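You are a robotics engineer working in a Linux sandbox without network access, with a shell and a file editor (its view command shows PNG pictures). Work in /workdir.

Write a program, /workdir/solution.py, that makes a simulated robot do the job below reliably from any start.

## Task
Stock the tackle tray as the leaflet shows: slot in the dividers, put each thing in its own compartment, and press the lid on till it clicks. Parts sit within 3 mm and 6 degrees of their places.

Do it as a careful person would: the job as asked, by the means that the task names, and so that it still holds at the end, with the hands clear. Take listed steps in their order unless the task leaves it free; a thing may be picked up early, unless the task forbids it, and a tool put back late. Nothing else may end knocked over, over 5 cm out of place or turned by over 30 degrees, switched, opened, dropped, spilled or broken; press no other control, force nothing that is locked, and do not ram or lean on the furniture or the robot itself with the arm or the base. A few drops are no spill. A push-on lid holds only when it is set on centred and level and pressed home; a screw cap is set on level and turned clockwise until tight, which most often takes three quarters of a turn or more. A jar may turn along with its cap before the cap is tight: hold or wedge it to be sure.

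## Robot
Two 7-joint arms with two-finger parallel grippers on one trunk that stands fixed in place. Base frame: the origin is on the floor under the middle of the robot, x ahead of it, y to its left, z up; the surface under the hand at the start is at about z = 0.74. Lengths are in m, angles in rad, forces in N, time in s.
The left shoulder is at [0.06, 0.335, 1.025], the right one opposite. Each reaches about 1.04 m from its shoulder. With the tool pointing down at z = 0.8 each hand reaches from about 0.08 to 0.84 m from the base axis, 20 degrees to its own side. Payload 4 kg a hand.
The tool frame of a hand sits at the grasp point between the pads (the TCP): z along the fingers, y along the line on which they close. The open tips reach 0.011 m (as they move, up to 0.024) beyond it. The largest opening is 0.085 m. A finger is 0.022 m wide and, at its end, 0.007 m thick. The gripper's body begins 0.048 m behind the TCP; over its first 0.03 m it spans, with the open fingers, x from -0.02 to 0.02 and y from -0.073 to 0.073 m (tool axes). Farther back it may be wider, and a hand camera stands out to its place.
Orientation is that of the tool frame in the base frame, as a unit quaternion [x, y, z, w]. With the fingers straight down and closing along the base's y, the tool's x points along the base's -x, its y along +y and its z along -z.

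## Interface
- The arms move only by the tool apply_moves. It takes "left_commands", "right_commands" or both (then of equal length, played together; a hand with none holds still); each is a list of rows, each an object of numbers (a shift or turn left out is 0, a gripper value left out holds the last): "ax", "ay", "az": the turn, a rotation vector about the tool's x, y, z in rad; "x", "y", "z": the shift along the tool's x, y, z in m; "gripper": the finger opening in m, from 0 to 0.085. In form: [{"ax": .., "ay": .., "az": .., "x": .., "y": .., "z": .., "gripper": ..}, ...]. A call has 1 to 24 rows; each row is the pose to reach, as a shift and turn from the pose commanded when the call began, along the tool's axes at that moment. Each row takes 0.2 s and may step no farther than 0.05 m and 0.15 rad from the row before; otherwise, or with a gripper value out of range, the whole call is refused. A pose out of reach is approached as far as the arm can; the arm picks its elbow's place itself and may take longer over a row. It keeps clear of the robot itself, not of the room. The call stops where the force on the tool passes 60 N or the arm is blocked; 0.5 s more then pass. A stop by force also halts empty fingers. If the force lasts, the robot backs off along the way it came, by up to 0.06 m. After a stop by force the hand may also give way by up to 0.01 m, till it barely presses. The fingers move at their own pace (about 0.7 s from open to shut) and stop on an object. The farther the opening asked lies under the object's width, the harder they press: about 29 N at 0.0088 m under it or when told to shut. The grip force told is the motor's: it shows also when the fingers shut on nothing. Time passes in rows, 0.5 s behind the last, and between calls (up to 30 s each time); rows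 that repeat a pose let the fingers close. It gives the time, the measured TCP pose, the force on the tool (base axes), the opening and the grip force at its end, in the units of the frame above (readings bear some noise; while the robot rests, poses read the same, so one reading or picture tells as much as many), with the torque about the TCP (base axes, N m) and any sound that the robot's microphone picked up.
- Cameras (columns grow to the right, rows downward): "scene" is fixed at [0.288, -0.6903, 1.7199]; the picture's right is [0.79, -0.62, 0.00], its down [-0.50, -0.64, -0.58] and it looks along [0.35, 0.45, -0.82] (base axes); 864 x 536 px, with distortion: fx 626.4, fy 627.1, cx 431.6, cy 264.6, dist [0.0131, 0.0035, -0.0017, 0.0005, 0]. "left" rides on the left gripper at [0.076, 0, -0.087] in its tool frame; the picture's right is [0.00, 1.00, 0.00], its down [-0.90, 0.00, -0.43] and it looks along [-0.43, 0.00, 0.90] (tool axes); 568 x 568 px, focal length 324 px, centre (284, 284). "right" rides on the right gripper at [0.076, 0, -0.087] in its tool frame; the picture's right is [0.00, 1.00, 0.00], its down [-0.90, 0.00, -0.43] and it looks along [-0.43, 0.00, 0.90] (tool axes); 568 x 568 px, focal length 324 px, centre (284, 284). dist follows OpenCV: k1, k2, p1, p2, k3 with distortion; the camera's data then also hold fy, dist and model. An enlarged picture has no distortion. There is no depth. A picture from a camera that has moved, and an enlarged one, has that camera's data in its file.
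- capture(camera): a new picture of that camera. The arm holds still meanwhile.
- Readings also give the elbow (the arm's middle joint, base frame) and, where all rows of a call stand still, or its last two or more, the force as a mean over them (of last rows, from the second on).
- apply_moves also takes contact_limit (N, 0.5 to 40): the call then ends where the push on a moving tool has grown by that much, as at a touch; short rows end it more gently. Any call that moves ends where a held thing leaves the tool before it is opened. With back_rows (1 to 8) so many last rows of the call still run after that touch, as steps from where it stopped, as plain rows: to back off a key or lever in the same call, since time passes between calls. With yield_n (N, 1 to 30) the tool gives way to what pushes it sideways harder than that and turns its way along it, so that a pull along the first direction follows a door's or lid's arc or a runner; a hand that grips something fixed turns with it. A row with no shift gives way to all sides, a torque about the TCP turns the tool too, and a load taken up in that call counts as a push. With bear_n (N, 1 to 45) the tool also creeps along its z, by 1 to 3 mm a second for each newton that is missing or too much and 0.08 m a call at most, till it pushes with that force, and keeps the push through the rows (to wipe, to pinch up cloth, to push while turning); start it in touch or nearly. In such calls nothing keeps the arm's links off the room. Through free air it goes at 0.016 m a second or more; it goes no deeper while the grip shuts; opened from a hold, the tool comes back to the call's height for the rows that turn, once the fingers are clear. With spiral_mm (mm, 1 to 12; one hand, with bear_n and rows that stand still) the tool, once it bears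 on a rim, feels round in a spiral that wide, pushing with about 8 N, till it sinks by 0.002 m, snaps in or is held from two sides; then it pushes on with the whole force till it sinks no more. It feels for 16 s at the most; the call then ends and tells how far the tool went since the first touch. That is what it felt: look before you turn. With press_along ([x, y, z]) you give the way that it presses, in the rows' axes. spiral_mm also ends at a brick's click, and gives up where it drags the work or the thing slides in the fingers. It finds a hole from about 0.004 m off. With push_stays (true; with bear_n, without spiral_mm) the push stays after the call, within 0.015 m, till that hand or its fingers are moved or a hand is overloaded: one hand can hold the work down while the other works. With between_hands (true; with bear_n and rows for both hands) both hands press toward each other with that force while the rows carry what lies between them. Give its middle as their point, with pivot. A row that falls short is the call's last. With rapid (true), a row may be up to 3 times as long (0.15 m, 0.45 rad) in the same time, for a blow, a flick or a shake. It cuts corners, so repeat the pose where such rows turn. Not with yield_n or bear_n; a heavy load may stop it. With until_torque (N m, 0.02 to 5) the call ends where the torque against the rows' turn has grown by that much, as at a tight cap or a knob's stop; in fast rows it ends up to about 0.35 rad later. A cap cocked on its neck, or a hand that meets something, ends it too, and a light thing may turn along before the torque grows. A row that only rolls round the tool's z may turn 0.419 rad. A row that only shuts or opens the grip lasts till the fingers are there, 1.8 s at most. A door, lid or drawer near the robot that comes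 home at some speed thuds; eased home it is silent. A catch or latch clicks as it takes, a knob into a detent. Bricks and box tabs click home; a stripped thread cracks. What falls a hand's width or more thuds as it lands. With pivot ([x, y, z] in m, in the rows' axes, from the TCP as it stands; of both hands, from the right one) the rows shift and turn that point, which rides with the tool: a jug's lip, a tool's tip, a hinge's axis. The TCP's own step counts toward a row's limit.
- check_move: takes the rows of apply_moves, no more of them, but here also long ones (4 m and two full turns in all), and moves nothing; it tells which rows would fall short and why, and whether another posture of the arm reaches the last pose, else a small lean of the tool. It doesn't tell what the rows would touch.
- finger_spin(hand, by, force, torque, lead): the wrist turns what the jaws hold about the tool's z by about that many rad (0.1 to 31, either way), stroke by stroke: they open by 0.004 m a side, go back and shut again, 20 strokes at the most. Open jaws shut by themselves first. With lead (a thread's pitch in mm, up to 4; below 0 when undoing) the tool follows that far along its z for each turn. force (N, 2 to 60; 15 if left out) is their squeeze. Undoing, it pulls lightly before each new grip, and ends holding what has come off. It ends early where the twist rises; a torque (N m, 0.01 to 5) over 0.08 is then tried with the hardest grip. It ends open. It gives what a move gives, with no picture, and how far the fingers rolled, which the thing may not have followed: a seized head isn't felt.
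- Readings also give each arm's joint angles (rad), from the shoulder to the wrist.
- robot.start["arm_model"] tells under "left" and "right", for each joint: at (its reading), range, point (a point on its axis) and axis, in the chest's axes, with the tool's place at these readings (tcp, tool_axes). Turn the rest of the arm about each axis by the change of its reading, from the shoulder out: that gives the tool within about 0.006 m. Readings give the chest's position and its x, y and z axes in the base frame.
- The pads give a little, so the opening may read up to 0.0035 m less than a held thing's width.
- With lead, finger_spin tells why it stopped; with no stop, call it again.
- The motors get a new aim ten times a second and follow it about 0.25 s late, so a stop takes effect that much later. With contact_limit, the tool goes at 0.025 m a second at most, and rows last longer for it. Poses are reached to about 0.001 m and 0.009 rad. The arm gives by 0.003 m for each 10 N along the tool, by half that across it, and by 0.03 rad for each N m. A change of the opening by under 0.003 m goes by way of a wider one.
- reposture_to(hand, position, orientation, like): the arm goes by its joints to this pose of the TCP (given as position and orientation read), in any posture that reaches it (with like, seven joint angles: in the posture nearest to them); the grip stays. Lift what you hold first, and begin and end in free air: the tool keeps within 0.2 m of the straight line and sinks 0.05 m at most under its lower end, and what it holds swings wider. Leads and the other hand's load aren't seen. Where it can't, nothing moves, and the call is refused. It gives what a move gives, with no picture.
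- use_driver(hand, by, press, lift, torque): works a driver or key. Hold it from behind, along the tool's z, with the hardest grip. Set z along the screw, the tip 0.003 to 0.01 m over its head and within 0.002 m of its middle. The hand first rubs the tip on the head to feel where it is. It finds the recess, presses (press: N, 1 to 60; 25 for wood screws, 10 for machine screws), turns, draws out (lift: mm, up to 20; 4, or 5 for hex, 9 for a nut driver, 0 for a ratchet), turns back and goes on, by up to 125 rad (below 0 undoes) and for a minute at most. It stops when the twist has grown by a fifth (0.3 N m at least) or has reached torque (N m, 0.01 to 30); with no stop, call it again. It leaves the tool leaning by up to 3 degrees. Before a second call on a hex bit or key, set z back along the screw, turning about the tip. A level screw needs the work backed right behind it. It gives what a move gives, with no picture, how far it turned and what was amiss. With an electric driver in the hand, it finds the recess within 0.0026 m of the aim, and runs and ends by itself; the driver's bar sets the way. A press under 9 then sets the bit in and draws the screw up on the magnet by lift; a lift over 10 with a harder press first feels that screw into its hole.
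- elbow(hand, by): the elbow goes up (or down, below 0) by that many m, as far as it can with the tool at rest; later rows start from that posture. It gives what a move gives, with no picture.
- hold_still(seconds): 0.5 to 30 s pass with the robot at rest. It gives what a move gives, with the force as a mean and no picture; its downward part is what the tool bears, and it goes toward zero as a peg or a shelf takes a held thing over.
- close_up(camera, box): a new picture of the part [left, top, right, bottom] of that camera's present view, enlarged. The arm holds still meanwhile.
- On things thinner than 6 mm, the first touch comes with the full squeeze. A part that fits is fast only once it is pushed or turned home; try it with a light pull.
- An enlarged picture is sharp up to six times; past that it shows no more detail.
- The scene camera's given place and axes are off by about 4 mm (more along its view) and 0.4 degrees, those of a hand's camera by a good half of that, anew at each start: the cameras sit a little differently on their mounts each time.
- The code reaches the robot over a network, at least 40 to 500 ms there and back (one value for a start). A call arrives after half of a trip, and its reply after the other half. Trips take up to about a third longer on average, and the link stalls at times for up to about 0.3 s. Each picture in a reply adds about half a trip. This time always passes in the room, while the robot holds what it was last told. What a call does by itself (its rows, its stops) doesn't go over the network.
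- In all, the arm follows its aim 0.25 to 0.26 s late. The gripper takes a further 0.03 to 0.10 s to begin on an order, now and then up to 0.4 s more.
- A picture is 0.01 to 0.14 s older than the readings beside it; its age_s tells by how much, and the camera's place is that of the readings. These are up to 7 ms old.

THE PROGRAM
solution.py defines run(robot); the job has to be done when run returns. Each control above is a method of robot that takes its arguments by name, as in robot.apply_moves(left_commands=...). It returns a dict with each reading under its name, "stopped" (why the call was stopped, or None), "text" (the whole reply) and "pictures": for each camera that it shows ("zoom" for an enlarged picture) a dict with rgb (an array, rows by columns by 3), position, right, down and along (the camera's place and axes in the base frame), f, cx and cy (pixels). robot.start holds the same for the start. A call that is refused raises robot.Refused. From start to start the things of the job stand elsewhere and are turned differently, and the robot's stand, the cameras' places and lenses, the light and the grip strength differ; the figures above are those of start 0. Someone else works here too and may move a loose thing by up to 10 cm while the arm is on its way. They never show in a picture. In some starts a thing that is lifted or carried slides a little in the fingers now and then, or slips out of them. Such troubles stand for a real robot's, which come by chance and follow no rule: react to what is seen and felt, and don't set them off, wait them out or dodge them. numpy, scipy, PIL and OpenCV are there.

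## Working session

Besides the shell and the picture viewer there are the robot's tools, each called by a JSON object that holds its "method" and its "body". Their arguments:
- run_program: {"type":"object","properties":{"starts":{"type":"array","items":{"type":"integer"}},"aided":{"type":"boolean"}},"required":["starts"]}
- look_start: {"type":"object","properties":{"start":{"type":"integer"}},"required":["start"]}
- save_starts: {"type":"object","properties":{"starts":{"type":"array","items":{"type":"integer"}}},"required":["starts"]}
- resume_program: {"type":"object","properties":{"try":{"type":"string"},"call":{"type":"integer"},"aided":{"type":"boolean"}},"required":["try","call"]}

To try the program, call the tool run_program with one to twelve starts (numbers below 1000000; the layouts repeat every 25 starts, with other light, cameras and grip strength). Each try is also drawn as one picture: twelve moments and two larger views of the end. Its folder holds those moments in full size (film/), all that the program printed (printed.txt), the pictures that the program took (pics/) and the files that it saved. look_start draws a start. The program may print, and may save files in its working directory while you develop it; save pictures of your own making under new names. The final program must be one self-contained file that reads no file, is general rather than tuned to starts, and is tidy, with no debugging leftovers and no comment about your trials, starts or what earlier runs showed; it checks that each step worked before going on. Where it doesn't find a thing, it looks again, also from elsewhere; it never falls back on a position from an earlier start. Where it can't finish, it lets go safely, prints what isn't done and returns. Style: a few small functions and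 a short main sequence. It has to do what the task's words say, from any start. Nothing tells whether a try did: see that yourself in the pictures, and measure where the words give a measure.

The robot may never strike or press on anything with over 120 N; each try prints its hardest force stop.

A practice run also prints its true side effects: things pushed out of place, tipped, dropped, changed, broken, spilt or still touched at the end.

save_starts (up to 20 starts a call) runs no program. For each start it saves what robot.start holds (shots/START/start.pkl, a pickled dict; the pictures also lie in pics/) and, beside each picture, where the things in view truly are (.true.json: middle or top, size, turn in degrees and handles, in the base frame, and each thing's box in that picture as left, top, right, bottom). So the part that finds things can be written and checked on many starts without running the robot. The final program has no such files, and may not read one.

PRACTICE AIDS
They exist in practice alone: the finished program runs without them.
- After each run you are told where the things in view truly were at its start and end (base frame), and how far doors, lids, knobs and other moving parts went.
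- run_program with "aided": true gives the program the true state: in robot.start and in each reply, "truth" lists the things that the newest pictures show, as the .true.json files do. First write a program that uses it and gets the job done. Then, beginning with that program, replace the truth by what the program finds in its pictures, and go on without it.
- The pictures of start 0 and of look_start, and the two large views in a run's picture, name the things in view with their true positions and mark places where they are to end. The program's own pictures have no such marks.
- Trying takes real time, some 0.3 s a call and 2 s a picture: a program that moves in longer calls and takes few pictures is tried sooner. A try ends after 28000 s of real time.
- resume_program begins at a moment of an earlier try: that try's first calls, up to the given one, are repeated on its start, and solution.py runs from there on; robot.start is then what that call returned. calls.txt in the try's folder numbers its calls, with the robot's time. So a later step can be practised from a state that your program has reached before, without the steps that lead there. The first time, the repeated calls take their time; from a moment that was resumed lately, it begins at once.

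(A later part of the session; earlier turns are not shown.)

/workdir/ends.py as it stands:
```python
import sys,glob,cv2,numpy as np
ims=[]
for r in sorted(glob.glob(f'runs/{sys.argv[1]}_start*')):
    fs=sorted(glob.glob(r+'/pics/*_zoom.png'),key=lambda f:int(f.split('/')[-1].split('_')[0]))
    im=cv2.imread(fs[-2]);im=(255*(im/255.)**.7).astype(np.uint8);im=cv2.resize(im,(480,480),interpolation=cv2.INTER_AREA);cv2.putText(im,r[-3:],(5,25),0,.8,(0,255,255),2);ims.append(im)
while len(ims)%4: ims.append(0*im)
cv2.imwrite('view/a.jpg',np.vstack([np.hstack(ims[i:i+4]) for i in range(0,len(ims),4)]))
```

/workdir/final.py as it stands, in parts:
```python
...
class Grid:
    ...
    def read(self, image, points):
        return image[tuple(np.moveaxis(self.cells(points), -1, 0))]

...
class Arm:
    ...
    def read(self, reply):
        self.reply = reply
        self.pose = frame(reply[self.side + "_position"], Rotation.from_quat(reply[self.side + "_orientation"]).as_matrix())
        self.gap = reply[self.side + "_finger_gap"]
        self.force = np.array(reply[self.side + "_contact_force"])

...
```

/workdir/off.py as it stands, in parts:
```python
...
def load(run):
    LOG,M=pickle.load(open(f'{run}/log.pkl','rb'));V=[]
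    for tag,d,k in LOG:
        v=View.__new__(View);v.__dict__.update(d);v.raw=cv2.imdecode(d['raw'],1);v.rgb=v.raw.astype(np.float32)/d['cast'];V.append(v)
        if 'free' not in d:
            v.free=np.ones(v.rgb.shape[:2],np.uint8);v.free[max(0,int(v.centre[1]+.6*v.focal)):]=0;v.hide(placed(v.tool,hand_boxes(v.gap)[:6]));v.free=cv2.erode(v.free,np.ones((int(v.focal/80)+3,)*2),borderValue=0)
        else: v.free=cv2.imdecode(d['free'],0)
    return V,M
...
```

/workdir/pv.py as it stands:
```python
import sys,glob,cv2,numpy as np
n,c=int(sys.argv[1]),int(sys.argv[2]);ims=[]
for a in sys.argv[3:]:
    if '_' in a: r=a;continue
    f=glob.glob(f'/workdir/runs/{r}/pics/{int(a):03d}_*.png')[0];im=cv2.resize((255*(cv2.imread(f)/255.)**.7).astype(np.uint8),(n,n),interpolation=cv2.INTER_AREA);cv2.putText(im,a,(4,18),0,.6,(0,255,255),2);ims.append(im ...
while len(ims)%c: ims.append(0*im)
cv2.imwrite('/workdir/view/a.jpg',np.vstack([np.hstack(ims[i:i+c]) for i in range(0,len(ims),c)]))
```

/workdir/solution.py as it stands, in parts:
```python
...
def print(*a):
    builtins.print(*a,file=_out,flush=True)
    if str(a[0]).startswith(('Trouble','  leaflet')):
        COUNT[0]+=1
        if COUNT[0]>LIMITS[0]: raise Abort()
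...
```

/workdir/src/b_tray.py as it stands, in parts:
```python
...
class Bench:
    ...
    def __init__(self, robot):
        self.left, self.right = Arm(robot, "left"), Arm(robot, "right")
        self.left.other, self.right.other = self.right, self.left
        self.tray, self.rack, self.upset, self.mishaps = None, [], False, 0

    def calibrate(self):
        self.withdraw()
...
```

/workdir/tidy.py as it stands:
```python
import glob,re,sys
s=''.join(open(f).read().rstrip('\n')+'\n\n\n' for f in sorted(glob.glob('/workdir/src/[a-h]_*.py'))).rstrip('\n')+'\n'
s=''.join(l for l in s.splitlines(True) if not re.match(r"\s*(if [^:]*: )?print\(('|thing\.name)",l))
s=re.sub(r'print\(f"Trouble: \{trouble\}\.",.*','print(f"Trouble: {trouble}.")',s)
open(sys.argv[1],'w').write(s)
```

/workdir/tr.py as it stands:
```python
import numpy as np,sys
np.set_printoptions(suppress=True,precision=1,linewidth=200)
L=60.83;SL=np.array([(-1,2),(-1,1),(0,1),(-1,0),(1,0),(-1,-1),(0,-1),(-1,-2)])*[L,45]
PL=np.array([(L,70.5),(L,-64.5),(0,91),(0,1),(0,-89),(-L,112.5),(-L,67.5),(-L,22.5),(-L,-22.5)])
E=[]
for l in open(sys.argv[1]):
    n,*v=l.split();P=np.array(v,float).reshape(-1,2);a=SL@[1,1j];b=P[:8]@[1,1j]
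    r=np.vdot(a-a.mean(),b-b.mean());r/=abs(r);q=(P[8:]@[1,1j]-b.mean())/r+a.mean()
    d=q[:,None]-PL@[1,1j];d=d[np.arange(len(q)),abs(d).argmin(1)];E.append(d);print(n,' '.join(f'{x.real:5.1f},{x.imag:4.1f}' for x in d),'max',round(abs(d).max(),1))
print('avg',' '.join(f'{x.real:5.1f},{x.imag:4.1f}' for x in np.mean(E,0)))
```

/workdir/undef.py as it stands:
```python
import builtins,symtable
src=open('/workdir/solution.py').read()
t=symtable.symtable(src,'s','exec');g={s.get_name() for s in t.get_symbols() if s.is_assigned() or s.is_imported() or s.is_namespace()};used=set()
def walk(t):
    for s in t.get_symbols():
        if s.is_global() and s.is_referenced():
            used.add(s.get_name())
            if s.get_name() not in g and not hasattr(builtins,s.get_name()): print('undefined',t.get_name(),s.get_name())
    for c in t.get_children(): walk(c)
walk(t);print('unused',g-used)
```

```bash
cd /workdir && tail -32 runs/056_start307/out.txt | cut -c1-200
```

```text
  spotted 0.67 [np.float64(0.68), np.float64(0.25), np.float64(0.25)]
  calibrated 672 0.10627635426733706 [640.1 -80.  790. ] [0.   0.   0.14] wall 104 cpu 1 apply 10/83 captu 1/3 close 4/18
  calibrated 713 0.12640685461959786 [639.6 -79.6 790. ] [0.   0.   0.05] wall 184 cpu 2 apply 16/146 captu 1/3 close 8/34
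  drag left 0.012 [691. 177. 793.] [-46.   0.   0.] 1 [ 25.25 -25.86   0.  ] 0.0 [ 0.31 -1.05 -3.  ] [-0.3  0.8  0.2]
  slid [-0.85  1.36  1.2 ] [ 1.7 -0.2  2.3] []
  slid [0.45 0.46 0.8 ] [0.5 0.  3.4] []
  slid [-0.55  0.66  1.2 ] [0.9 0.7 2.9] []
  slid [ 0.15 -0.44  0.9 ] [1.4 0.7 1.5] []
ABORT
END wall 342 cpu 2 apply 28/303 captu 1/3 close 9/36
```

```bash
cd /workdir; uptime; sed -n 154,185p src/b_tray.py; sed -n 1,45p src/a_base.py | cut -c1-160; ls src; tail -32 bak/053/final.py; python pv.py 400 2 056_start307 $(ls runs/056_start307/pics/*.png | tail -1 | sed 's/.*\/0*\([0-9]*\)_.*/\1/')
```

```text
 13:09:39 up 21:42,  0 users,  load average: 0.00, 0.09, 0.37
    def attempt(self, step, *arguments, tries=4):
        """Do a step, recovering and trying again if it fails; tells whether it worked."""
        for _ in range(tries):
            try:
                if self.upset:
                    self.recover()
                step(*arguments)
                self.upset = False
                return True
            except (Trouble, self.left.robot.Refused, ValueError, cv2.error) as trouble:
                print(f"Trouble: {trouble}.",'at',self.left.pose[:3,3]*1e3,self.right.pose[:3,3]*1e3,'t',max(self.left.reply['t'],self.right.reply['t']))
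                self.upset, self.mishaps = True, self.mishaps + 1
        return False

    def withdraw(self):
        for arm in (self.left, self.right):
            arm.put_back()
            arm.park()

    def in_tray(self, pose, margin=0.0):
        return (abs(between(self.tray, pose)[:2]) < TRAY_HALF + margin).all()


"""Stock the tackle tray as the leaflet shows: dividers, then tackle, then the lid."""
import itertools
from contextlib import suppress
from copy import copy
from dataclasses import dataclass, replace

import cv2
import numpy as np
from scipy import ndimage
from scipy.optimize import least_squares
from scipy.spatial import ConvexHull
from scipy.spatial.transform import Rotation

# The robot (lengths in m, angles in rad).
SHOULDER = {"left": np.array([0.06, 0.335, 1.025]), "right": np.array([0.06, -0.335, 1.025])}
WRIST = 0.31                      # from the TCP back to the wrist
STRETCH = (0.30, 0.715)           # comfortable distances from shoulder to wrist
FULL_STRETCH = 0.724
POSTURE = [-0.58, 0.36, 0.0, 1.65, 0.0, 1.15, 0.0]      # joint angles of a parked arm
CAMERA = np.array([0.076, 0.0, -0.087])
CAMERA_TILT, FOCAL, SIDE = 0.445, 323.8, 568

# Heights of the table, the mat on it and the tray on that.
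TABLE = 0.74
MAT = TABLE + 0.010
FLOOR = MAT + 0.004
RIM = MAT + 0.040
TRAVEL = RIM + 0.07

TOLERANCE = np.array([0.003, np.radians(6)])
X, Y, Z = np.eye(3)


class Trouble(Exception):
    """A step did not go as planned."""


class Slip(Trouble):
    """What a hand held has left it."""


class Short(Trouble):
    """An arm could not reach the pose asked of it."""


a_base.py
b_tray.py
c_div.py
d_shape.py
dbg.py
e_find.py
f_move.py
g_lid.py
h_main.py
x_bob.py
x_collect.py
x_div.py
x_drop.py
x_fall.py
x_fall2.py
x_fing.py
x_full.py
x_leaf.py
x_mix.py
x_one.py
x_plain.py
x_prof.py
x_res.py
x_roll.py
    for force in (22, 30, 38):
        arm.feel(shifted(arm.aim, -0.02 * Z), limit=force, pace=0.001)
        if clicked := any(sound in arm.reply["text"] for sound in ("snap", "click")):
            break
    arm.release(0.04)
    pose = fit_lid(bench.two_views(arm, bench.tray[:3, 3], 0.3), bench.tray @ LID_PLACE)
    if not clicked or (apart(pose, bench.tray @ LID_PLACE) > TOLERANCE).any():
        raise Trouble("the lid has not clicked home")


# ---------------------------------------------------------------- the job

def do_job(bench):
    """Work through the leaflet's steps; gives what is left undone."""
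    if not bench.attempt(bench.calibrate):
        return "the dividers, the tackle and the lid"
    tackle = Tackle(bench)
    for count in range(len(SLOTS)):
        if not bench.attempt(slot_divider, tackle, count, tries=8):
            return f"{len(SLOTS) - count} of the dividers, the tackle and the lid"
    stock(tackle)
    if missing := [thing.name for thing in tackle.things if not thing.done]:
        return f"the {', the '.join(missing)} and the lid"
    undone = [f"the exact placing of the {thing.name}" for thing in tackle.things if (thing.error > TOLERANCE).any()]
    return " and ".join(undone + ["the lid"] * (not bench.attempt(close_lid, bench)))


def run(robot):
    bench = Bench(robot)
    undone = do_job(bench)
    bench.attempt(bench.withdraw)
    print(f"Not done: {undone}." if undone else "The tray is stocked and its lid has clicked on.")
```

View /workdir/view/a.jpg

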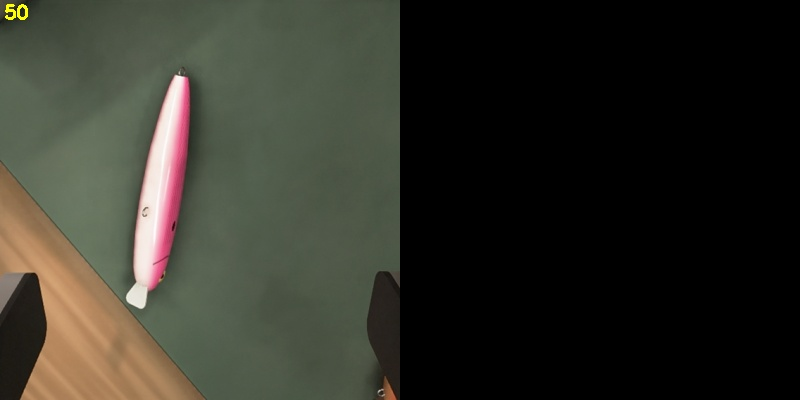

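```bash
cd /workdir && python - <<'E'
def sub(f,a,b):
    s=open(f).read();assert s.count(a)==1,(f,a);open(f,'w').write(s.replace(a,b))
sub('src/a_base.py','import itertools\n','import itertools\nimport time\n')
sub('src/a_base.py','TOLERANCE = np.array([0.003, np.radians(6)])\n','TOLERANCE = np.array([0.003, np.radians(6)])\nWORKING_TIME = 5300               # seconds, after which no further step is begun\n')
sub('src/b_tray.py','None, [], False, 0\n','None, [], False, 0\n        self.deadline = time.time() + WORKING_TIME\n')
sub('src/b_tray.py','''        for _ in range(tries):
            try:
''','''        for _ in range(tries):
            if time.time() > self.deadline and step != self.withdraw:
                break
            try:
''')
E
python tidy.py final.py && cp final.py solution.py && python undef.py; diff bak/053/final.py solution.py; mkdir -p bak/057 && cp -r src final.py bak/057/; cd /tmp/smoke; python - <<'E'
import runpy,pickle
class R:
    start=pickle.load(open('/workdir/shots/104/start.pkl','rb'))
    class Refused(Exception): pass
    def __getattr__(s,k): raise SystemExit('smoke ok')
runpy.run_path('/workdir/solution.py')['run'](R())
E
```

```text
unused {'ENDS_Y', 'HANDLE_TOP', 'run'}
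2a3
> import time
30a32
> WORKING_TIME = 5300               # seconds, after which no further step is begun
549a552
> ASKEW = np.array([0.01, 0.01, 0.002, 0.004, 0.004, 0.05])       # seen from afar, it may seem raised and tipped a little
562a566,578
> def fit_tray(view, known, leeway=LEVEL):
>     """The tray's pose near the known one, if the view shows it. Its ribs tell whether it is right along the lanes, too."""
>     fits = [(0.45, None)]
>     for shift in sorted(0.003 * np.arange(-3, 4), key=abs):
>         tray, _ = fit_pose(match_tray, [view], known @ frame(shift * Y), leeway, (0.006, 0.002, 0.001))
>         ribs = misfit([match_ribs(view, tray, 0.001)], tray)
>         share = (abs(ribs) < 0.6).sum() / max(8, view.shows(placed(tray, RIB_TOPS[0])).sum())
>         if share > 0.75:
>             return tray
>         fits.append((share, tray))
>     return max(fits, key=lambda fit: fit[0])[1]
> 
> 
621a638
>         self.deadline = time.time() + WORKING_TIME
649,660c666,669
<     def refit_tray(self, *views):
<         """The tray's pose near the known one. Its ribs show whether it is right along the lanes, too."""
<         fits = []
<         for shift in sorted(0.003 * np.arange(-3, 4), key=abs):
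<             tray, _ = fit_pose(match_tray, views, self.tray @ frame(shift * Y), LEVEL, (0.006, 0.002, 0.001))
<             ribs = misfit([match_ribs(view, tray, 0.001) for view in views], tray)
<             share = (abs(ribs) < 0.6).sum() / max(8, sum(view.shows(placed(tray, RIB_TOPS[0])).sum() for view in views))
<             if share > 0.75:
<                 return tray
<             fits.append((share, tray))
<         share, tray = max(fits, key=lambda fit: fit[0])
<         if share < 0.45:
---
>     def refit_tray(self, *views, leeway=LEVEL):
>         """The mean of the tray's poses in those views that show it."""
>         trays = [tray for view in views if (tray := fit_tray(view, self.tray, leeway)) is not None]
>         if not trays:
662c671
<         return tray
---
>         return nudged(self.tray, np.mean([between(self.tray, tray) for tray in trays], axis=0))
667c676
<         self.tray = self.refit_tray(arm.snap())
---
>         tray = fit_tray(arm.snap(), self.tray)
669c678,679
<         views[1].pose = self.tray @ np.linalg.inv(self.refit_tray(views[1])) @ views[1].pose
---
>         self.tray = self.refit_tray(views[1]) if tray is None else tray
>         views[1].pose = self.tray @ np.linalg.inv(self.refit_tray(views[1], leeway=ASKEW)) @ views[1].pose
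682a693,694
>             if time.time() > self.deadline and step != self.withdraw:
>                 break
1769a1782,1797
> def roll_over(tackle, lure):
>     """Roll a minnow on to its proper side under the finger tips, if it needs that and has room; tells whether it did."""
>     radius, angle = lure.shape.width / 2, np.clip(np.arctan2(lure.pose[2, 1], lure.pose[2, 2]), -2, 2)
>     way, relief = radius * np.cross(Z, angle * lure.axis), Relief(tackle, lure)
>     bed = placed(lure.pose, lure.shape.hull) + np.linspace(0, 1.5, 4)[:, None, None] * way
>     if abs(angle) < 0.7 or (abs(relief.grid.read(relief.roomy, bed) - MAT) > 0.001).mean() > 0.1:
>         return False
>     arm, gap = tackle.bench.arm_for(lure.grip), 0.012
>     axes = np.array([attitude(bearing(side * way)) for side in (1, -1)])
>     poses = pinch(placed(lure.pose, 0.007 * X) + radius * Z - way / 2, axes, gap)
>     poses = poses[arm.serves(poses) & arm.serves(shifted(poses, 2 * way))]
>     if len(poses):
>         press_and_draw(arm, poses[abs(arm.roll(poses)).argmin()], gap, [(2 * way, 0)])
>     return len(poses) > 0
> 
> 
1788a1817,1818
>     if thing.shape is MINNOW and thing.moves % 3 != 1 and roll_over(tackle, thing):      # every third move is a fresh grip
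>         return
smoke ok
```

{"method": "run_program", "body": {"starts": [307,315,316,317,318,319,320,321,322,323,324]}}

```text
start 307: the program ran to its end; ended at 1356 s after 686 calls; force stops 0; side effects: none; picture: runs/057_start307/film.png
truly, at the start (base frame, m): divider middle [0.47, 0.046, 0.767], turned 0.0 degrees; divider middle [0.47, 0.01, 0.767], turned 0.0 degrees; divider middle [0.47, -0.026, 0.767], turned 0.0 degrees; divider middle [0.47, -0.062, 0.767], turned 0.0 degrees; divider middle [0.47, -0.098, 0.767], turned 0.0 degrees; divider middle [0.47, -0.134, 0.767], turned 0.0 degrees; divider middle [0.47, -0.17, 0.767], turned 0.0 degrees; divider middle [0.47, -0.206, 0.767], turned 0.0 degrees; blue minnow lure middle [0.481, 0.366, 0.748], turned 122.0 degrees; pink minnow lure middle [0.695, 0.167, 0.758], turned -136.0 degrees; red crankbait middle [0.664, 0.316, 0.759], turned 57.0 degrees; yellow crankbait middle [0.425, 0.169, 0.759], turned -70.0 degrees; green crankbait middle [0.58, 0.102, 0.759], turned 2.0 degrees; round bobber middle [0.562, 0.222, 0.766], turned -47.0 degrees; round bobber middle [0.506, 0.085, 0.766], turned -24.0 degrees; bell sinker middle [0.458, 0.081, 0.762], turned -56.0 degrees
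truly, at the end (base frame, m): divider middle [0.568, 0.007, 0.771], turned 0.0 degrees; divider middle [0.568, -0.038, 0.771], turned -1.0 degrees; divider middle [0.629, -0.038, 0.771], turned 0.0 degrees; divider middle [0.568, -0.083, 0.771], turned 0.0 degrees; divider middle [0.69, -0.083, 0.771], turned 0.0 degrees; divider middle [0.569, -0.128, 0.771], turned 0.0 degrees; divider middle [0.629, -0.128, 0.771], turned 0.0 degrees; divider middle [0.568, -0.172, 0.771], turned 0.0 degrees; blue minnow lure middle [0.691, -0.013, 0.762], turned -90.0 degrees; pink minnow lure middle [0.689, -0.148, 0.762], turned -91.0 degrees; red crankbait middle [0.629, 0.007, 0.763], turned -90.0 degrees; yellow crankbait middle [0.629, -0.082, 0.763], turned -91.0 degrees; green crankbait middle [0.629, -0.172, 0.763], turned -91.0 degrees; round bobber middle [0.569, 0.03, 0.77], turned 118.0 degrees; round bobber middle [0.569, -0.016, 0.77], turned 156.0 degrees; bell sinker middle [0.568, -0.105, 0.766], turned -12.0 degrees
The tray is stocked and its lid has clicked on.

start 315: the program ran to its end; ended at 1447 s after 702 calls; force stops 0; side effects: none; picture: runs/057_start315/film.png
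truly, at the start (base frame, m): divider middle [0.47, -0.154, 0.767], turned 0.0 degrees; divider middle [0.47, -0.19, 0.767], turned 0.0 degrees; divider middle [0.47, -0.226, 0.767], turned 0.0 degrees; divider middle [0.47, -0.262, 0.767], turned 0.0 degrees; divider middle [0.47, -0.298, 0.767], turned 0.0 degrees; divider middle [0.47, -0.334, 0.767], turned 0.0 degrees; divider middle [0.47, -0.37, 0.767], turned 0.0 degrees; divider middle [0.47, -0.406, 0.767], turned 0.0 degrees; blue minnow lure middle [0.727, 0.105, 0.758], turned 92.0 degrees; pink minnow lure middle [0.662, 0.053, 0.758], turned -111.0 degrees; red crankbait middle [0.508, -0.055, 0.759], turned 54.0 degrees; yellow crankbait middle [0.55, 0.144, 0.749], turned 173.0 degrees; green crankbait middle [0.777, 0.072, 0.75], turned -77.0 degrees; round bobber middle [0.552, 0.046, 0.766], turned 158.0 degrees; round bobber middle [0.395, -0.223, 0.756], turned -37.0 degrees; bell sinker middle [0.725, -0.023, 0.762], turned 88.0 degrees
truly, at the end (base frame, m): divider middle [0.569, -0.193, 0.771], turned 0.0 degrees; divider middle [0.569, -0.238, 0.771], turned -1.0 degrees; divider middle [0.629, -0.238, 0.771], turned 0.0 degrees; divider middle [0.569, -0.283, 0.771], turned 0.0 degrees; divider middle [0.69, -0.283, 0.771], turned 0.0 degrees; divider middle [0.568, -0.327, 0.771], turned 0.0 degrees; divider middle [0.629, -0.327, 0.771], turned 0.0 degrees; divider middle [0.568, -0.372, 0.771], turned 0.0 degrees; blue minnow lure middle [0.69, -0.212, 0.762], turned -91.0 degrees; pink minnow lure middle [0.689, -0.348, 0.762], turned -91.0 degrees; red crankbait middle [0.629, -0.192, 0.763], turned -90.0 degrees; yellow crankbait middle [0.628, -0.282, 0.763], turned -89.0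 degrees; green crankbait middle [0.628, -0.371, 0.763], turned -89.0 degrees; round bobber middle [0.569, -0.215, 0.77], turned 99.0 degrees; round bobber middle [0.569, -0.17, 0.77], turned -156.0 degrees; bell sinker middle [0.567, -0.26, 0.766], turned -31.0 degrees
The tray is stocked and its lid has clicked on.

start 316: the program ran to its end; ended at 3014 s after 1437 calls; force stops 0; side effects: split shot pot on the floor; picture: runs/057_start316/film.png
truly, at the start (base frame, m): divider middle [0.52, -0.154, 0.767], turned 0.0 degrees; divider middle [0.52, -0.19, 0.767], turned 0.0 degrees; divider middle [0.52, -0.226, 0.767], turned 0.0 degrees; divider middle [0.52, -0.262, 0.767], turned 0.0 degrees; divider middle [0.52, -0.298, 0.767], turned 0.0 degrees; divider middle [0.52, -0.334, 0.767], turned 0.0 degrees; divider middle [0.52, -0.37, 0.767], turned 0.0 degrees; divider middle [0.52, -0.406, 0.767], turned 0.0 degrees; blue minnow lure middle [0.67, 0.09, 0.758], turned 94.0 degrees; pink minnow lure middle [0.732, -0.091, 0.758], turned -30.0 degrees; red crankbait middle [0.496, -0.06, 0.759], turned -160.0 degrees; yellow crankbait middle [0.561, 0.168, 0.749], turned -158.0 degrees; green crankbait middle [0.829, 0.0, 0.749], turned -117.0 degrees; round bobber middle [0.737, 0.137, 0.756], turned -163.0 degrees; round bobber middle [0.48, 0.143, 0.754], turned 22.0 degrees; bell sinker middle [0.604, 0.115, 0.762], turned -179.0 degrees
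truly, at the end (base frame, m): divider middle [0.688, -0.232, 0.771], turned 0.0 degrees; divider middle [0.748, -0.276, 0.771], turned 0.0 degrees; divider middle [0.689, -0.321, 0.771], turned 0.0 degrees; divider middle [0.628, -0.366, 0.771], turned 0.0 degrees; blue minnow lure middle [0.749, -0.207, 0.762], turned -90.0 degrees; pink minnow lure middle [0.749, -0.342, 0.762], turned -90.0 degrees; red crankbait middle [0.687, -0.186, 0.763], turned -89.0 degrees; yellow crankbait middle [0.688, -0.276, 0.763], turned -89.0 degrees; green crankbait middle [0.688, -0.366, 0.763], turned -91.0 degrees; bell sinker middle [0.524, -0.015, 0.762], turned 114.0 degrees; split shot pot middle [0.259, -0.235, 0.011], turned 119.0 degrees; tray lid middle [0.565, -0.612, 0.763], turned 106.0 degrees; sorting board middle [0.635, -0.28, 0.751], turned -90.0 degrees; tackle tray middle [0.688, -0.276, 0.77], turned -90.0 degrees
Trouble: what was held slipped out.
Trouble: the first sinker has moved.
Trouble: the fingers met something.
Trouble: what was held slipped out.
Trouble: what was held slipped out.
Not done: the first sinker, the split shot pot and the lid.

start 317: the program ran to its end; ended at 1369 s after 705 calls; force stops 0; side effects: none; picture: runs/057_start317/film.png
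truly, at the start (base frame, m): divider middle [0.47, -0.104, 0.767], turned 0.0 degrees; divider middle [0.47, -0.14, 0.767], turned 0.0 degrees; divider middle [0.47, -0.176, 0.767], turned 0.0 degrees; divider middle [0.47, -0.212, 0.767], turned 0.0 degrees; divider middle [0.47, -0.248, 0.767], turned 0.0 degrees; divider middle [0.47, -0.284, 0.767], turned 0.0 degrees; divider middle [0.47, -0.32, 0.767], turned 0.0 degrees; divider middle [0.47, -0.356, 0.767], turned 0.0 degrees; blue minnow lure middle [0.773, 0.052, 0.755], turned 147.0 degrees; pink minnow lure middle [0.665, 0.067, 0.758], turned 105.0 degrees; red crankbait middle [0.597, 0.191, 0.749], turned -172.0 degrees; yellow crankbait middle [0.499, -0.037, 0.759], turned -111.0 degrees; green crankbait middle [0.541, 0.057, 0.759], turned -78.0 degrees; round bobber middle [0.447, 0.192, 0.756], turned 107.0 degrees; round bobber middle [0.739, -0.06, 0.766], turned -75.0 degrees; bell sinker middle [0.658, -0.05, 0.762], turned -130.0 degrees
truly, at the end (base frame, m): divider middle [0.573, -0.141, 0.771], turned 0.0 degrees; divider middle [0.573, -0.186, 0.771], turned 0.0 degrees; divider middle [0.633, -0.186, 0.771], turned 0.0 degrees; divider middle [0.573, -0.231, 0.771], turned 0.0 degrees; divider middle [0.695, -0.231, 0.771], turned 0.0 degrees; divider middle [0.574, -0.276, 0.771], turned 0.0 degrees; divider middle [0.634, -0.276, 0.771], turned 0.0 degrees; divider middle [0.574, -0.321, 0.771], turned 0.0 degrees; blue minnow lure middle [0.695, -0.161, 0.762], turned -91.0 degrees; pink minnow lure middle [0.695, -0.296, 0.762], turned -91.0 degrees; red crankbait middle [0.634, -0.141, 0.763], turned -92.0 degrees; yellow crankbait middle [0.634, -0.228, 0.763], turned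 -90.0 degrees; green crankbait middle [0.634, -0.319, 0.763], turned -90.0 degrees; round bobber middle [0.573, -0.119, 0.77], turned -72.0 degrees; round bobber middle [0.573, -0.165, 0.77], turned 165.0 degrees; bell sinker middle [0.573, -0.208, 0.766], turned 111.0 degrees
Trouble: the red crankbait has moved.
The tray is stocked and its lid has clicked on.

start 318: the program ran to its end; ended at 1515 s after 711 calls; force stops 0; side effects: none; picture: runs/057_start318/film.png
truly, at the start (base frame, m): divider middle [0.52, -0.104, 0.767], turned 0.0 degrees; divider middle [0.52, -0.14, 0.767], turned 0.0 degrees; divider middle [0.52, -0.176, 0.767], turned 0.0 degrees; divider middle [0.52, -0.212, 0.767], turned 0.0 degrees; divider middle [0.52, -0.248, 0.767], turned 0.0 degrees; divider middle [0.52, -0.284, 0.767], turned 0.0 degrees; divider middle [0.52, -0.32, 0.767], turned 0.0 degrees; divider middle [0.52, -0.356, 0.767], turned 0.0 degrees; blue minnow lure middle [0.77, 0.048, 0.758], turned -90.0 degrees; pink minnow lure middle [0.533, 0.136, 0.758], turned -73.0 degrees; red crankbait middle [0.497, -0.062, 0.759], turned 29.0 degrees; yellow crankbait middle [0.652, 0.101, 0.759], turned 80.0 degrees; green crankbait middle [0.683, 0.185, 0.754], turned 77.0 degrees; round bobber middle [0.502, 0.025, 0.766], turned 21.0 degrees; round bobber middle [0.601, 0.19, 0.756], turned 137.0 degrees; bell sinker middle [0.839, 0.059, 0.752], turned -164.0 degrees
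truly, at the end (base frame, m): divider middle [0.623, -0.139, 0.771], turned 1.0 degrees; divider middle [0.623, -0.184, 0.771], turned 0.0 degrees; divider middle [0.683, -0.183, 0.771], turned 1.0 degrees; divider middle [0.624, -0.229, 0.771], turned 1.0 degrees; divider middle [0.745, -0.227, 0.771], turned 1.0 degrees; divider middle [0.624, -0.274, 0.771], turned 1.0 degrees; divider middle [0.684, -0.273, 0.771], turned 1.0 degrees; divider middle [0.625, -0.318, 0.771], turned 1.0 degrees; blue minnow lure middle [0.745, -0.158, 0.762], turned -89.0 degrees; pink minnow lure middle [0.747, -0.293, 0.762], turned -90.0 degrees; red crankbait middle [0.683, -0.138, 0.763], turned -90.0 degrees; yellow crankbait middle [0.684, -0.227, 0.763], turned -90.0 degrees; green crankbait middle [0.685, -0.318, 0.763], turned -90.0 degrees; round bobber middle [0.623, -0.161, 0.77], turned -84.0 degrees; round bobber middle [0.622, -0.117, 0.77], turned 137.0 degrees; bell sinker middle [0.623, -0.207, 0.766], turned 61.0 degrees
The tray is stocked and its lid has clicked on.

start 319: the program ran to its end; ended at 1417 s after 711 calls; force stops 0; side effects: none; picture: runs/057_start319/film.png
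truly, at the start (base frame, m): divider middle [0.52, -0.054, 0.767], turned 0.0 degrees; divider middle [0.52, -0.09, 0.767], turned 0.0 degrees; divider middle [0.52, -0.126, 0.767], turned 0.0 degrees; divider middle [0.52, -0.162, 0.767], turned 0.0 degrees; divider middle [0.52, -0.198, 0.767], turned 0.0 degrees; divider middle [0.52, -0.234, 0.767], turned 0.0 degrees; divider middle [0.52, -0.27, 0.767], turned 0.0 degrees; divider middle [0.52, -0.306, 0.767], turned 0.0 degrees; blue minnow lure middle [0.697, 0.016, 0.758], turned 31.0 degrees; pink minnow lure middle [0.848, 0.157, 0.748], turned -60.0 degrees; red crankbait middle [0.584, 0.076, 0.759], turned -6.0 degrees; yellow crankbait middle [0.556, 0.252, 0.749], turned 102.0 degrees; green crankbait middle [0.672, 0.258, 0.749], turned -22.0 degrees; round bobber middle [0.783, 0.049, 0.766], turned 170.0 degrees; round bobber middle [0.78, 0.209, 0.766], turned 28.0 degrees; bell sinker middle [0.432, 0.12, 0.749], turned 120.0 degrees
truly, at the end (base frame, m): divider middle [0.63, -0.085, 0.771], turned -1.0 degrees; divider middle [0.629, -0.13, 0.771], turned -1.0 degrees; divider middle [0.69, -0.131, 0.771], turned -1.0 degrees; divider middle [0.628, -0.175, 0.771], turned -1.0 degrees; divider middle [0.75, -0.177, 0.771], turned -1.0 degrees; divider middle [0.627, -0.22, 0.771], turned -1.0 degrees; divider middle [0.688, -0.221, 0.771], turned -1.0 degrees; divider middle [0.627, -0.264, 0.771], turned -1.0 degrees; blue minnow lure middle [0.751, -0.109, 0.762], turned -92.0 degrees; pink minnow lure middle [0.748, -0.242, 0.762], turned -92.0 degrees; red crankbait middle [0.691, -0.085, 0.763], turned -91.0 degrees; yellow crankbait middle [0.687, -0.176, 0.763], turned -89.0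 degrees; green crankbait middle [0.688, -0.264, 0.763], turned -91.0 degrees; round bobber middle [0.63, -0.109, 0.77], turned 95.0 degrees; round bobber middle [0.63, -0.064, 0.77], turned -91.0 degrees; bell sinker middle [0.629, -0.153, 0.766], turned 117.0 degrees
Trouble: what was held slipped out.
The tray is stocked and its lid has clicked on.

start 320: the program ran to its end; ended at 1964 s after 969 calls; force stops 0; side effects: none; picture: runs/057_start320/film.png
truly, at the start (base frame, m): divider middle [0.52, 0.046, 0.767], turned 0.0 degrees; divider middle [0.52, 0.01, 0.767], turned 0.0 degrees; divider middle [0.52, -0.026, 0.767], turned 0.0 degrees; divider middle [0.52, -0.062, 0.767], turned 0.0 degrees; divider middle [0.52, -0.098, 0.767], turned 0.0 degrees; divider middle [0.52, -0.134, 0.767], turned 0.0 degrees; divider middle [0.52, -0.17, 0.767], turned 0.0 degrees; divider middle [0.52, -0.206, 0.767], turned 0.0 degrees; blue minnow lure middle [0.446, 0.147, 0.748], turned -93.0 degrees; pink minnow lure middle [0.817, 0.198, 0.756], turned 157.0 degrees; red crankbait middle [0.586, 0.11, 0.759], turned -149.0 degrees; yellow crankbait middle [0.463, -0.05, 0.759], turned 84.0 degrees; green crankbait middle [0.669, 0.291, 0.759], turned 98.0 degrees; round bobber middle [0.513, 0.133, 0.766], turned -87.0 degrees; round bobber middle [0.621, 0.183, 0.766], turned -11.0 degrees; bell sinker middle [0.577, 0.213, 0.762], turned 28.0 degrees
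truly, at the end (base frame, m): divider middle [0.613, 0.01, 0.771], turned 0.0 degrees; divider middle [0.613, -0.035, 0.771], turned 0.0 degrees; divider middle [0.673, -0.035, 0.771], turned 0.0 degrees; divider middle [0.613, -0.08, 0.771], turned 0.0 degrees; divider middle [0.734, -0.08, 0.771], turned 0.0 degrees; divider middle [0.613, -0.125, 0.771], turned 0.0 degrees; divider middle [0.673, -0.124, 0.771], turned 0.0 degrees; divider middle [0.613, -0.17, 0.771], turned 0.0 degrees; blue minnow lure middle [0.735, -0.011, 0.762], turned -91.0 degrees; pink minnow lure middle [0.735, -0.145, 0.762], turned -90.0 degrees; red crankbait middle [0.674, 0.011, 0.763], turned -88.0 degrees; yellow crankbait middle [0.672, -0.079, 0.763], turned -91.0 degrees; green crankbait middle [0.672, -0.169, 0.763], turned -90.0 degrees; round bobber middle [0.612, 0.032, 0.77], turned 139.0 degrees; round bobber middle [0.613, -0.011, 0.77], turned 105.0 degrees; bell sinker middle [0.613, -0.102, 0.766], turned -136.0 degrees
Trouble: what was held slipped out.
Trouble: the fingers took no proper hold.
Trouble: the fingers took no proper hold.
Trouble: the fingers took no proper hold.
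The tray is stocked and its lid has clicked on.

start 321: the program ran to its end; ended at 1183 s after 637 calls; force stops 0; side effects: none; picture: runs/057_start321/film.png
truly, at the start (base frame, m): divider middle [0.47, -0.004, 0.767], turned 0.0 degrees; divider middle [0.47, -0.04, 0.767], turned 0.0 degrees; divider middle [0.47, -0.076, 0.767], turned 0.0 degrees; divider middle [0.47, -0.112, 0.767], turned 0.0 degrees; divider middle [0.47, -0.148, 0.767], turned 0.0 degrees; divider middle [0.47, -0.184, 0.767], turned 0.0 degrees; divider middle [0.47, -0.22, 0.767], turned 0.0 degrees; divider middle [0.47, -0.256, 0.767], turned 0.0 degrees; blue minnow lure middle [0.763, 0.207, 0.757], turned 167.0 degrees; pink minnow lure middle [0.555, 0.089, 0.758], turned 80.0 degrees; red crankbait middle [0.508, 0.253, 0.759], turned 61.0 degrees; yellow crankbait middle [0.631, 0.047, 0.759], turned -165.0 degrees; green crankbait middle [0.672, 0.118, 0.759], turned -48.0 degrees; round bobber middle [0.629, 0.193, 0.766], turned -141.0 degrees; round bobber middle [0.477, 0.048, 0.766], turned 59.0 degrees; bell sinker middle [0.721, 0.256, 0.762], turned -107.0 degrees
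truly, at the end (base frame, m): divider middle [0.574, -0.038, 0.771], turned -1.0 degrees; divider middle [0.573, -0.083, 0.771], turned -1.0 degrees; divider middle [0.634, -0.084, 0.771], turned -1.0 degrees; divider middle [0.573, -0.128, 0.771], turned -1.0 degrees; divider middle [0.694, -0.129, 0.771], turned 0.0 degrees; divider middle [0.573, -0.173, 0.771], turned -1.0 degrees; divider middle [0.633, -0.173, 0.771], turned 0.0 degrees; divider middle [0.572, -0.218, 0.771], turned 0.0 degrees; blue minnow lure middle [0.695, -0.059, 0.762], turned -91.0 degrees; pink minnow lure middle [0.694, -0.194, 0.762], turned -91.0 degrees; red crankbait middle [0.635, -0.038, 0.763], turned -89.0 degrees; yellow crankbait middle [0.633, -0.127, 0.763], turned -88.0 degrees; green crankbait middle [0.633, -0.217, 0.763], turned -88.0 degrees; round bobber middle [0.574, -0.06, 0.77], turned 9.0 degrees; round bobber middle [0.573, -0.016, 0.77], turned -147.0 degrees; bell sinker middle [0.573, -0.151, 0.766], turned 37.0 degrees
The tray is stocked and its lid has clicked on.

start 322: the program ran to its end; ended at 1179 s after 650 calls; force stops 0; side effects: none; picture: runs/057_start322/film.png
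truly, at the start (base frame, m): divider middle [0.47, -0.104, 0.767], turned 0.0 degrees; divider middle [0.47, -0.14, 0.767], turned 0.0 degrees; divider middle [0.47, -0.176, 0.767], turned 0.0 degrees; divider middle [0.47, -0.212, 0.767], turned 0.0 degrees; divider middle [0.47, -0.248, 0.767], turned 0.0 degrees; divider middle [0.47, -0.284, 0.767], turned 0.0 degrees; divider middle [0.47, -0.32, 0.767], turned 0.0 degrees; divider middle [0.47, -0.356, 0.767], turned 0.0 degrees; blue minnow lure middle [0.793, 0.014, 0.751], turned -158.0 degrees; pink minnow lure middle [0.635, -0.026, 0.758], turned 135.0 degrees; red crankbait middle [0.715, 0.159, 0.759], turned -81.0 degrees; yellow crankbait middle [0.597, 0.138, 0.759], turned 121.0 degrees; green crankbait middle [0.52, 0.118, 0.759], turned -17.0 degrees; round bobber middle [0.662, 0.1, 0.766], turned -36.0 degrees; round bobber middle [0.418, -0.051, 0.766], turned 83.0 degrees; bell sinker middle [0.785, 0.099, 0.752], turned -27.0 degrees
truly, at the end (base frame, m): divider middle [0.576, -0.139, 0.771], turned 0.0 degrees; divider middle [0.577, -0.184, 0.771], turned 0.0 degrees; divider middle [0.637, -0.183, 0.771], turned 0.0 degrees; divider middle [0.577, -0.228, 0.771], turned 0.0 degrees; divider middle [0.698, -0.229, 0.771], turned 0.0 degrees; divider middle [0.577, -0.273, 0.771], turned 0.0 degrees; divider middle [0.637, -0.273, 0.771], turned 0.0 degrees; divider middle [0.576, -0.318, 0.771], turned 0.0 degrees; blue minnow lure middle [0.699, -0.157, 0.762], turned -90.0 degrees; pink minnow lure middle [0.698, -0.293, 0.762], turned -90.0 degrees; red crankbait middle [0.638, -0.137, 0.763], turned -90.0 degrees; yellow crankbait middle [0.637, -0.226, 0.763], turned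 -90.0 degrees; green crankbait middle [0.637, -0.316, 0.763], turned -90.0 degrees; round bobber middle [0.577, -0.161, 0.77], turned -6.0 degrees; round bobber middle [0.576, -0.116, 0.77], turned -81.0 degrees; bell sinker middle [0.578, -0.251, 0.766], turned -132.0 degrees
The tray is stocked and its lid has clicked on.

start 323: the program ran to its end; ended at 2032 s after 1007 calls; force stops 0; side effects: none; picture: runs/057_start323/film.png
truly, at the start (base frame, m): divider middle [0.47, 0.046, 0.767], turned 0.0 degrees; divider middle [0.47, 0.01, 0.767], turned 0.0 degrees; divider middle [0.47, -0.026, 0.767], turned 0.0 degrees; divider middle [0.47, -0.062, 0.767], turned 0.0 degrees; divider middle [0.47, -0.098, 0.767], turned 0.0 degrees; divider middle [0.47, -0.134, 0.767], turned 0.0 degrees; divider middle [0.47, -0.17, 0.767], turned 0.0 degrees; divider middle [0.47, -0.206, 0.767], turned 0.0 degrees; blue minnow lure middle [0.52, 0.264, 0.758], turned -176.0 degrees; pink minnow lure middle [0.698, 0.152, 0.758], turned 2.0 degrees; red crankbait middle [0.525, 0.364, 0.749], turned 156.0 degrees; yellow crankbait middle [0.553, 0.133, 0.759], turned -24.0 degrees; green crankbait middle [0.783, 0.262, 0.75], turned 14.0 degrees; round bobber middle [0.672, 0.318, 0.766], turned 110.0 degrees; round bobber middle [0.563, 0.186, 0.766], turned -2.0 degrees; bell sinker middle [0.388, 0.005, 0.749], turned 30.0 degrees
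truly, at the end (base frame, m): divider middle [0.572, 0.019, 0.771], turned 0.0 degrees; divider middle [0.572, -0.026, 0.771], turned 0.0 degrees; divider middle [0.633, -0.025, 0.771], turned 0.0 degrees; divider middle [0.573, -0.071, 0.771], turned 0.0 degrees; divider middle [0.694, -0.07, 0.771], turned 0.0 degrees; divider middle [0.573, -0.115, 0.771], turned 0.0 degrees; divider middle [0.634, -0.115, 0.771], turned 0.0 degrees; divider middle [0.573, -0.16, 0.771], turned 0.0 degrees; blue minnow lure middle [0.694, 0.0, 0.762], turned -90.0 degrees; pink minnow lure middle [0.694, -0.135, 0.762], turned -91.0 degrees; red crankbait middle [0.632, 0.02, 0.763], turned -89.0 degrees; yellow crankbait middle [0.633, -0.069, 0.763], turned -90.0 degrees; green crankbait middle [0.634, -0.158, 0.763], turned -88.0 degrees; round bobber middle [0.571, 0.041, 0.77], turned -174.0 degrees; round bobber middle [0.573, -0.003, 0.77], turned 119.0 degrees; bell sinker middle [0.572, -0.049, 0.766], turned 67.0 degrees
Trouble: what was held slipped out.
Trouble: the fingers met something.
Trouble: what was held slipped out.
The tray is stocked and its lid has clicked on.

start 324: the program ran to its end; ended at 1212 s after 670 calls; force stops 0; side effects: none; picture: runs/057_start324/film.png
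truly, at the start (base frame, m): divider middle [0.47, -0.104, 0.767], turned 0.0 degrees; divider middle [0.47, -0.14, 0.767], turned 0.0 degrees; divider middle [0.47, -0.176, 0.767], turned 0.0 degrees; divider middle [0.47, -0.212, 0.767], turned 0.0 degrees; divider middle [0.47, -0.248, 0.767], turned 0.0 degrees; divider middle [0.47, -0.284, 0.767], turned 0.0 degrees; divider middle [0.47, -0.32, 0.767], turned 0.0 degrees; divider middle [0.47, -0.356, 0.767], turned 0.0 degrees; blue minnow lure middle [0.72, 0.048, 0.758], turned -90.0 degrees; pink minnow lure middle [0.665, 0.048, 0.758], turned -90.0 degrees; red crankbait middle [0.79, 0.099, 0.749], turned 118.0 degrees; yellow crankbait middle [0.6, 0.023, 0.759], turned -17.0 degrees; green crankbait middle [0.681, 0.193, 0.749], turned 151.0 degrees; round bobber middle [0.558, 0.186, 0.756], turned -112.0 degrees; round bobber middle [0.439, 0.153, 0.766], turned 108.0 degrees; bell sinker middle [0.621, 0.091, 0.762], turned -35.0 degrees
truly, at the end (base frame, m): divider middle [0.575, -0.143, 0.771], turned 0.0 degrees; divider middle [0.575, -0.188, 0.771], turned 0.0 degrees; divider middle [0.636, -0.188, 0.771], turned 0.0 degrees; divider middle [0.575, -0.233, 0.771], turned 0.0 degrees; divider middle [0.696, -0.233, 0.771], turned 0.0 degrees; divider middle [0.575, -0.278, 0.771], turned 0.0 degrees; divider middle [0.636, -0.278, 0.771], turned 0.0 degrees; divider middle [0.575, -0.323, 0.771], turned 0.0 degrees; blue minnow lure middle [0.697, -0.163, 0.762], turned -90.0 degrees; pink minnow lure middle [0.697, -0.297, 0.762], turned -91.0 degrees; red crankbait middle [0.636, -0.142, 0.763], turned -89.0 degrees; yellow crankbait middle [0.636, -0.232, 0.763], turned -89.0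 degrees; green crankbait middle [0.636, -0.32, 0.763], turned -89.0 degrees; round bobber middle [0.575, -0.121, 0.77], turned 68.0 degrees; round bobber middle [0.575, -0.166, 0.77], turned -71.0 degrees; bell sinker middle [0.575, -0.211, 0.766], turned -170.0 degrees
The tray is stocked and its lid has clicked on.
```

```bash
cd /workdir && sed -i 's/^WORKING_TIME = 5300 /WORKING_TIME = 27000/' solution.py final.py src/a_base.py && diff bak/057/final.py solution.py; python -c "import runpy;print(runpy.run_path('solution.py')['WORKING_TIME'])"
cat > tr57.txt <<'E'
307 568 7 568 -38 629 -38 568 -83 690 -83 569 -128 629 -128 568 -172 691 -13 689 -148 629 7 629 -82 629 -172 569 30 569 -16 568 -105
315 569 -193 569 -238 629 -238 569 -283 690 -283 568 -327 629 -327 568 -372 690 -212 689 -348 629 -192 628 -282 628 -371 569 -215 569 -170 567 -260
317 573 -141 573 -186 633 -186 573 -231 695 -231 574 -276 634 -276 574 -321 695 -161 695 -296 634 -141 634 -228 634 -319 573 -119 573 -165 573 -208
318 623 -139 623 -184 683 -183 624 -229 745 -227 624 -274 684 -273 625 -318 745 -158 747 -293 683 -138 684 -227 685 -318 623 -161 622 -117 623 -207
319 630 -85 629 -130 690 -131 628 -175 750 -177 627 -220 688 -221 627 -264 751 -109 748 -242 691 -85 687 -176 688 -264 630 -109 630 -64 629 -153
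320 613 10 613 -35 673 -35 613 -80 734 -80 613 -125 673 -124 613 -170 735 -11 735 -145 674 11 672 -79 672 -169 612 32 613 -11 613 -102
321 574 -38 573 -83 634 -84 573 -128 694 -129 573 -173 633 -173 572 -218 695 -59 694 -194 635 -38 633 -127 633 -217 574 -60 573 -16 573 -151
322 576 -139 577 -184 637 -183 577 -228 698 -229 577 -273 637 -273 576 -318 699 -157 698 -293 638 -137 637 -226 637 -316 577 -161 576 -116 578 -251
323 572 19 572 -26 633 -25 573 -71 694 -70 573 -115 634 -115 573 -160 694 0 694 -135 632 20 633 -69 634 -158 571 41 573 -3 572 -49
324 575 -143 575 -188 636 -188 575 -233 696 -233 575 -278 636 -278 575 -323 697 -163 697 -297 636 -142 636 -232 636 -320 575 -121 575 -166 575 -211
E
head -1 tr50.txt; timeout 20 python tr.py tr57.txt; timeout 15 python ends.py 057; timeout 70 python -u t41.py 057 | cut -c1-220
```

```text
32c32
< WORKING_TIME = 5300               # seconds, after which no further step is begun
---
> WORKING_TIME = 27000              # seconds, after which no further step is begun
27000
291 626 -186 626 -231 687 -232 626 -276 747 -277 626 -321 686 -322 625 -366 748 -206 747 -343 686 -185 686 -276 685 -365 628 -208 627 -164 626 -298
307   1.2,-0.7  -0.9,-0.7  -0.0,-1.1  -0.0,-0.1  -0.1,-0.1   0.8, 0.4   0.8,-0.6  -0.2, 0.4 max 1.3
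315  -0.4, 0.5  -0.8,-0.5  -0.7,-0.2  -1.3,-0.3  -0.9, 0.7   0.3,-0.0   0.1,-0.0  -1.6,-0.0 max 1.6
317   0.5,-0.9  -0.2,-0.9   0.4,-1.1  -0.0, 1.9  -0.4, 0.9   0.3,-0.4   0.1,-1.4  -0.1, 0.6 max 1.9
318   0.7,-1.3   1.1,-1.3  -0.2,-1.0  -0.3, 0.0  -0.4,-1.0   0.4, 0.3  -0.1,-0.7  -0.2,-0.7 max 1.7
319  -0.1,-2.4  -0.6,-0.5   0.3,-0.0  -2.0,-1.1   0.6, 0.9   0.6,-1.7  -0.3,-1.7   0.4,-0.7 max 2.4
320   0.7,-1.7   0.6,-0.7   0.5,-0.1  -1.5,-0.1  -1.6,-0.1  -0.6,-0.6   0.3, 1.4   0.3, 0.4 max 1.8
321  -0.1,-0.4   0.1,-0.4   0.5,-0.5  -0.7, 0.5   0.1, 0.5   0.6, 0.5  -0.8,-0.5   0.4,-0.5 max 1.0
322   0.8, 0.9  -0.1,-0.1   0.6, 0.4  -0.3, 1.4  -0.2, 1.4   0.5,-0.1  -0.5,-0.1   1.6,-0.1 max 1.6
323   0.2,-0.8  -0.7,-0.8  -0.8,-0.8  -0.4, 0.2  -0.0, 1.2  -0.8,-0.9   0.9, 0.1  -0.4,-0.9 max 1.2
324   0.4,-0.5   0.4, 0.5   0.2, 0.0   0.2, 0.0   0.2, 2.0   0.0,-0.5   0.0,-0.5   0.0,-0.5 max 2.0
avg   0.4,-0.7  -0.1,-0.5   0.1,-0.5  -0.6, 0.2  -0.3, 0.6   0.2,-0.3   0.1,-0.4   0.0,-0.2
```

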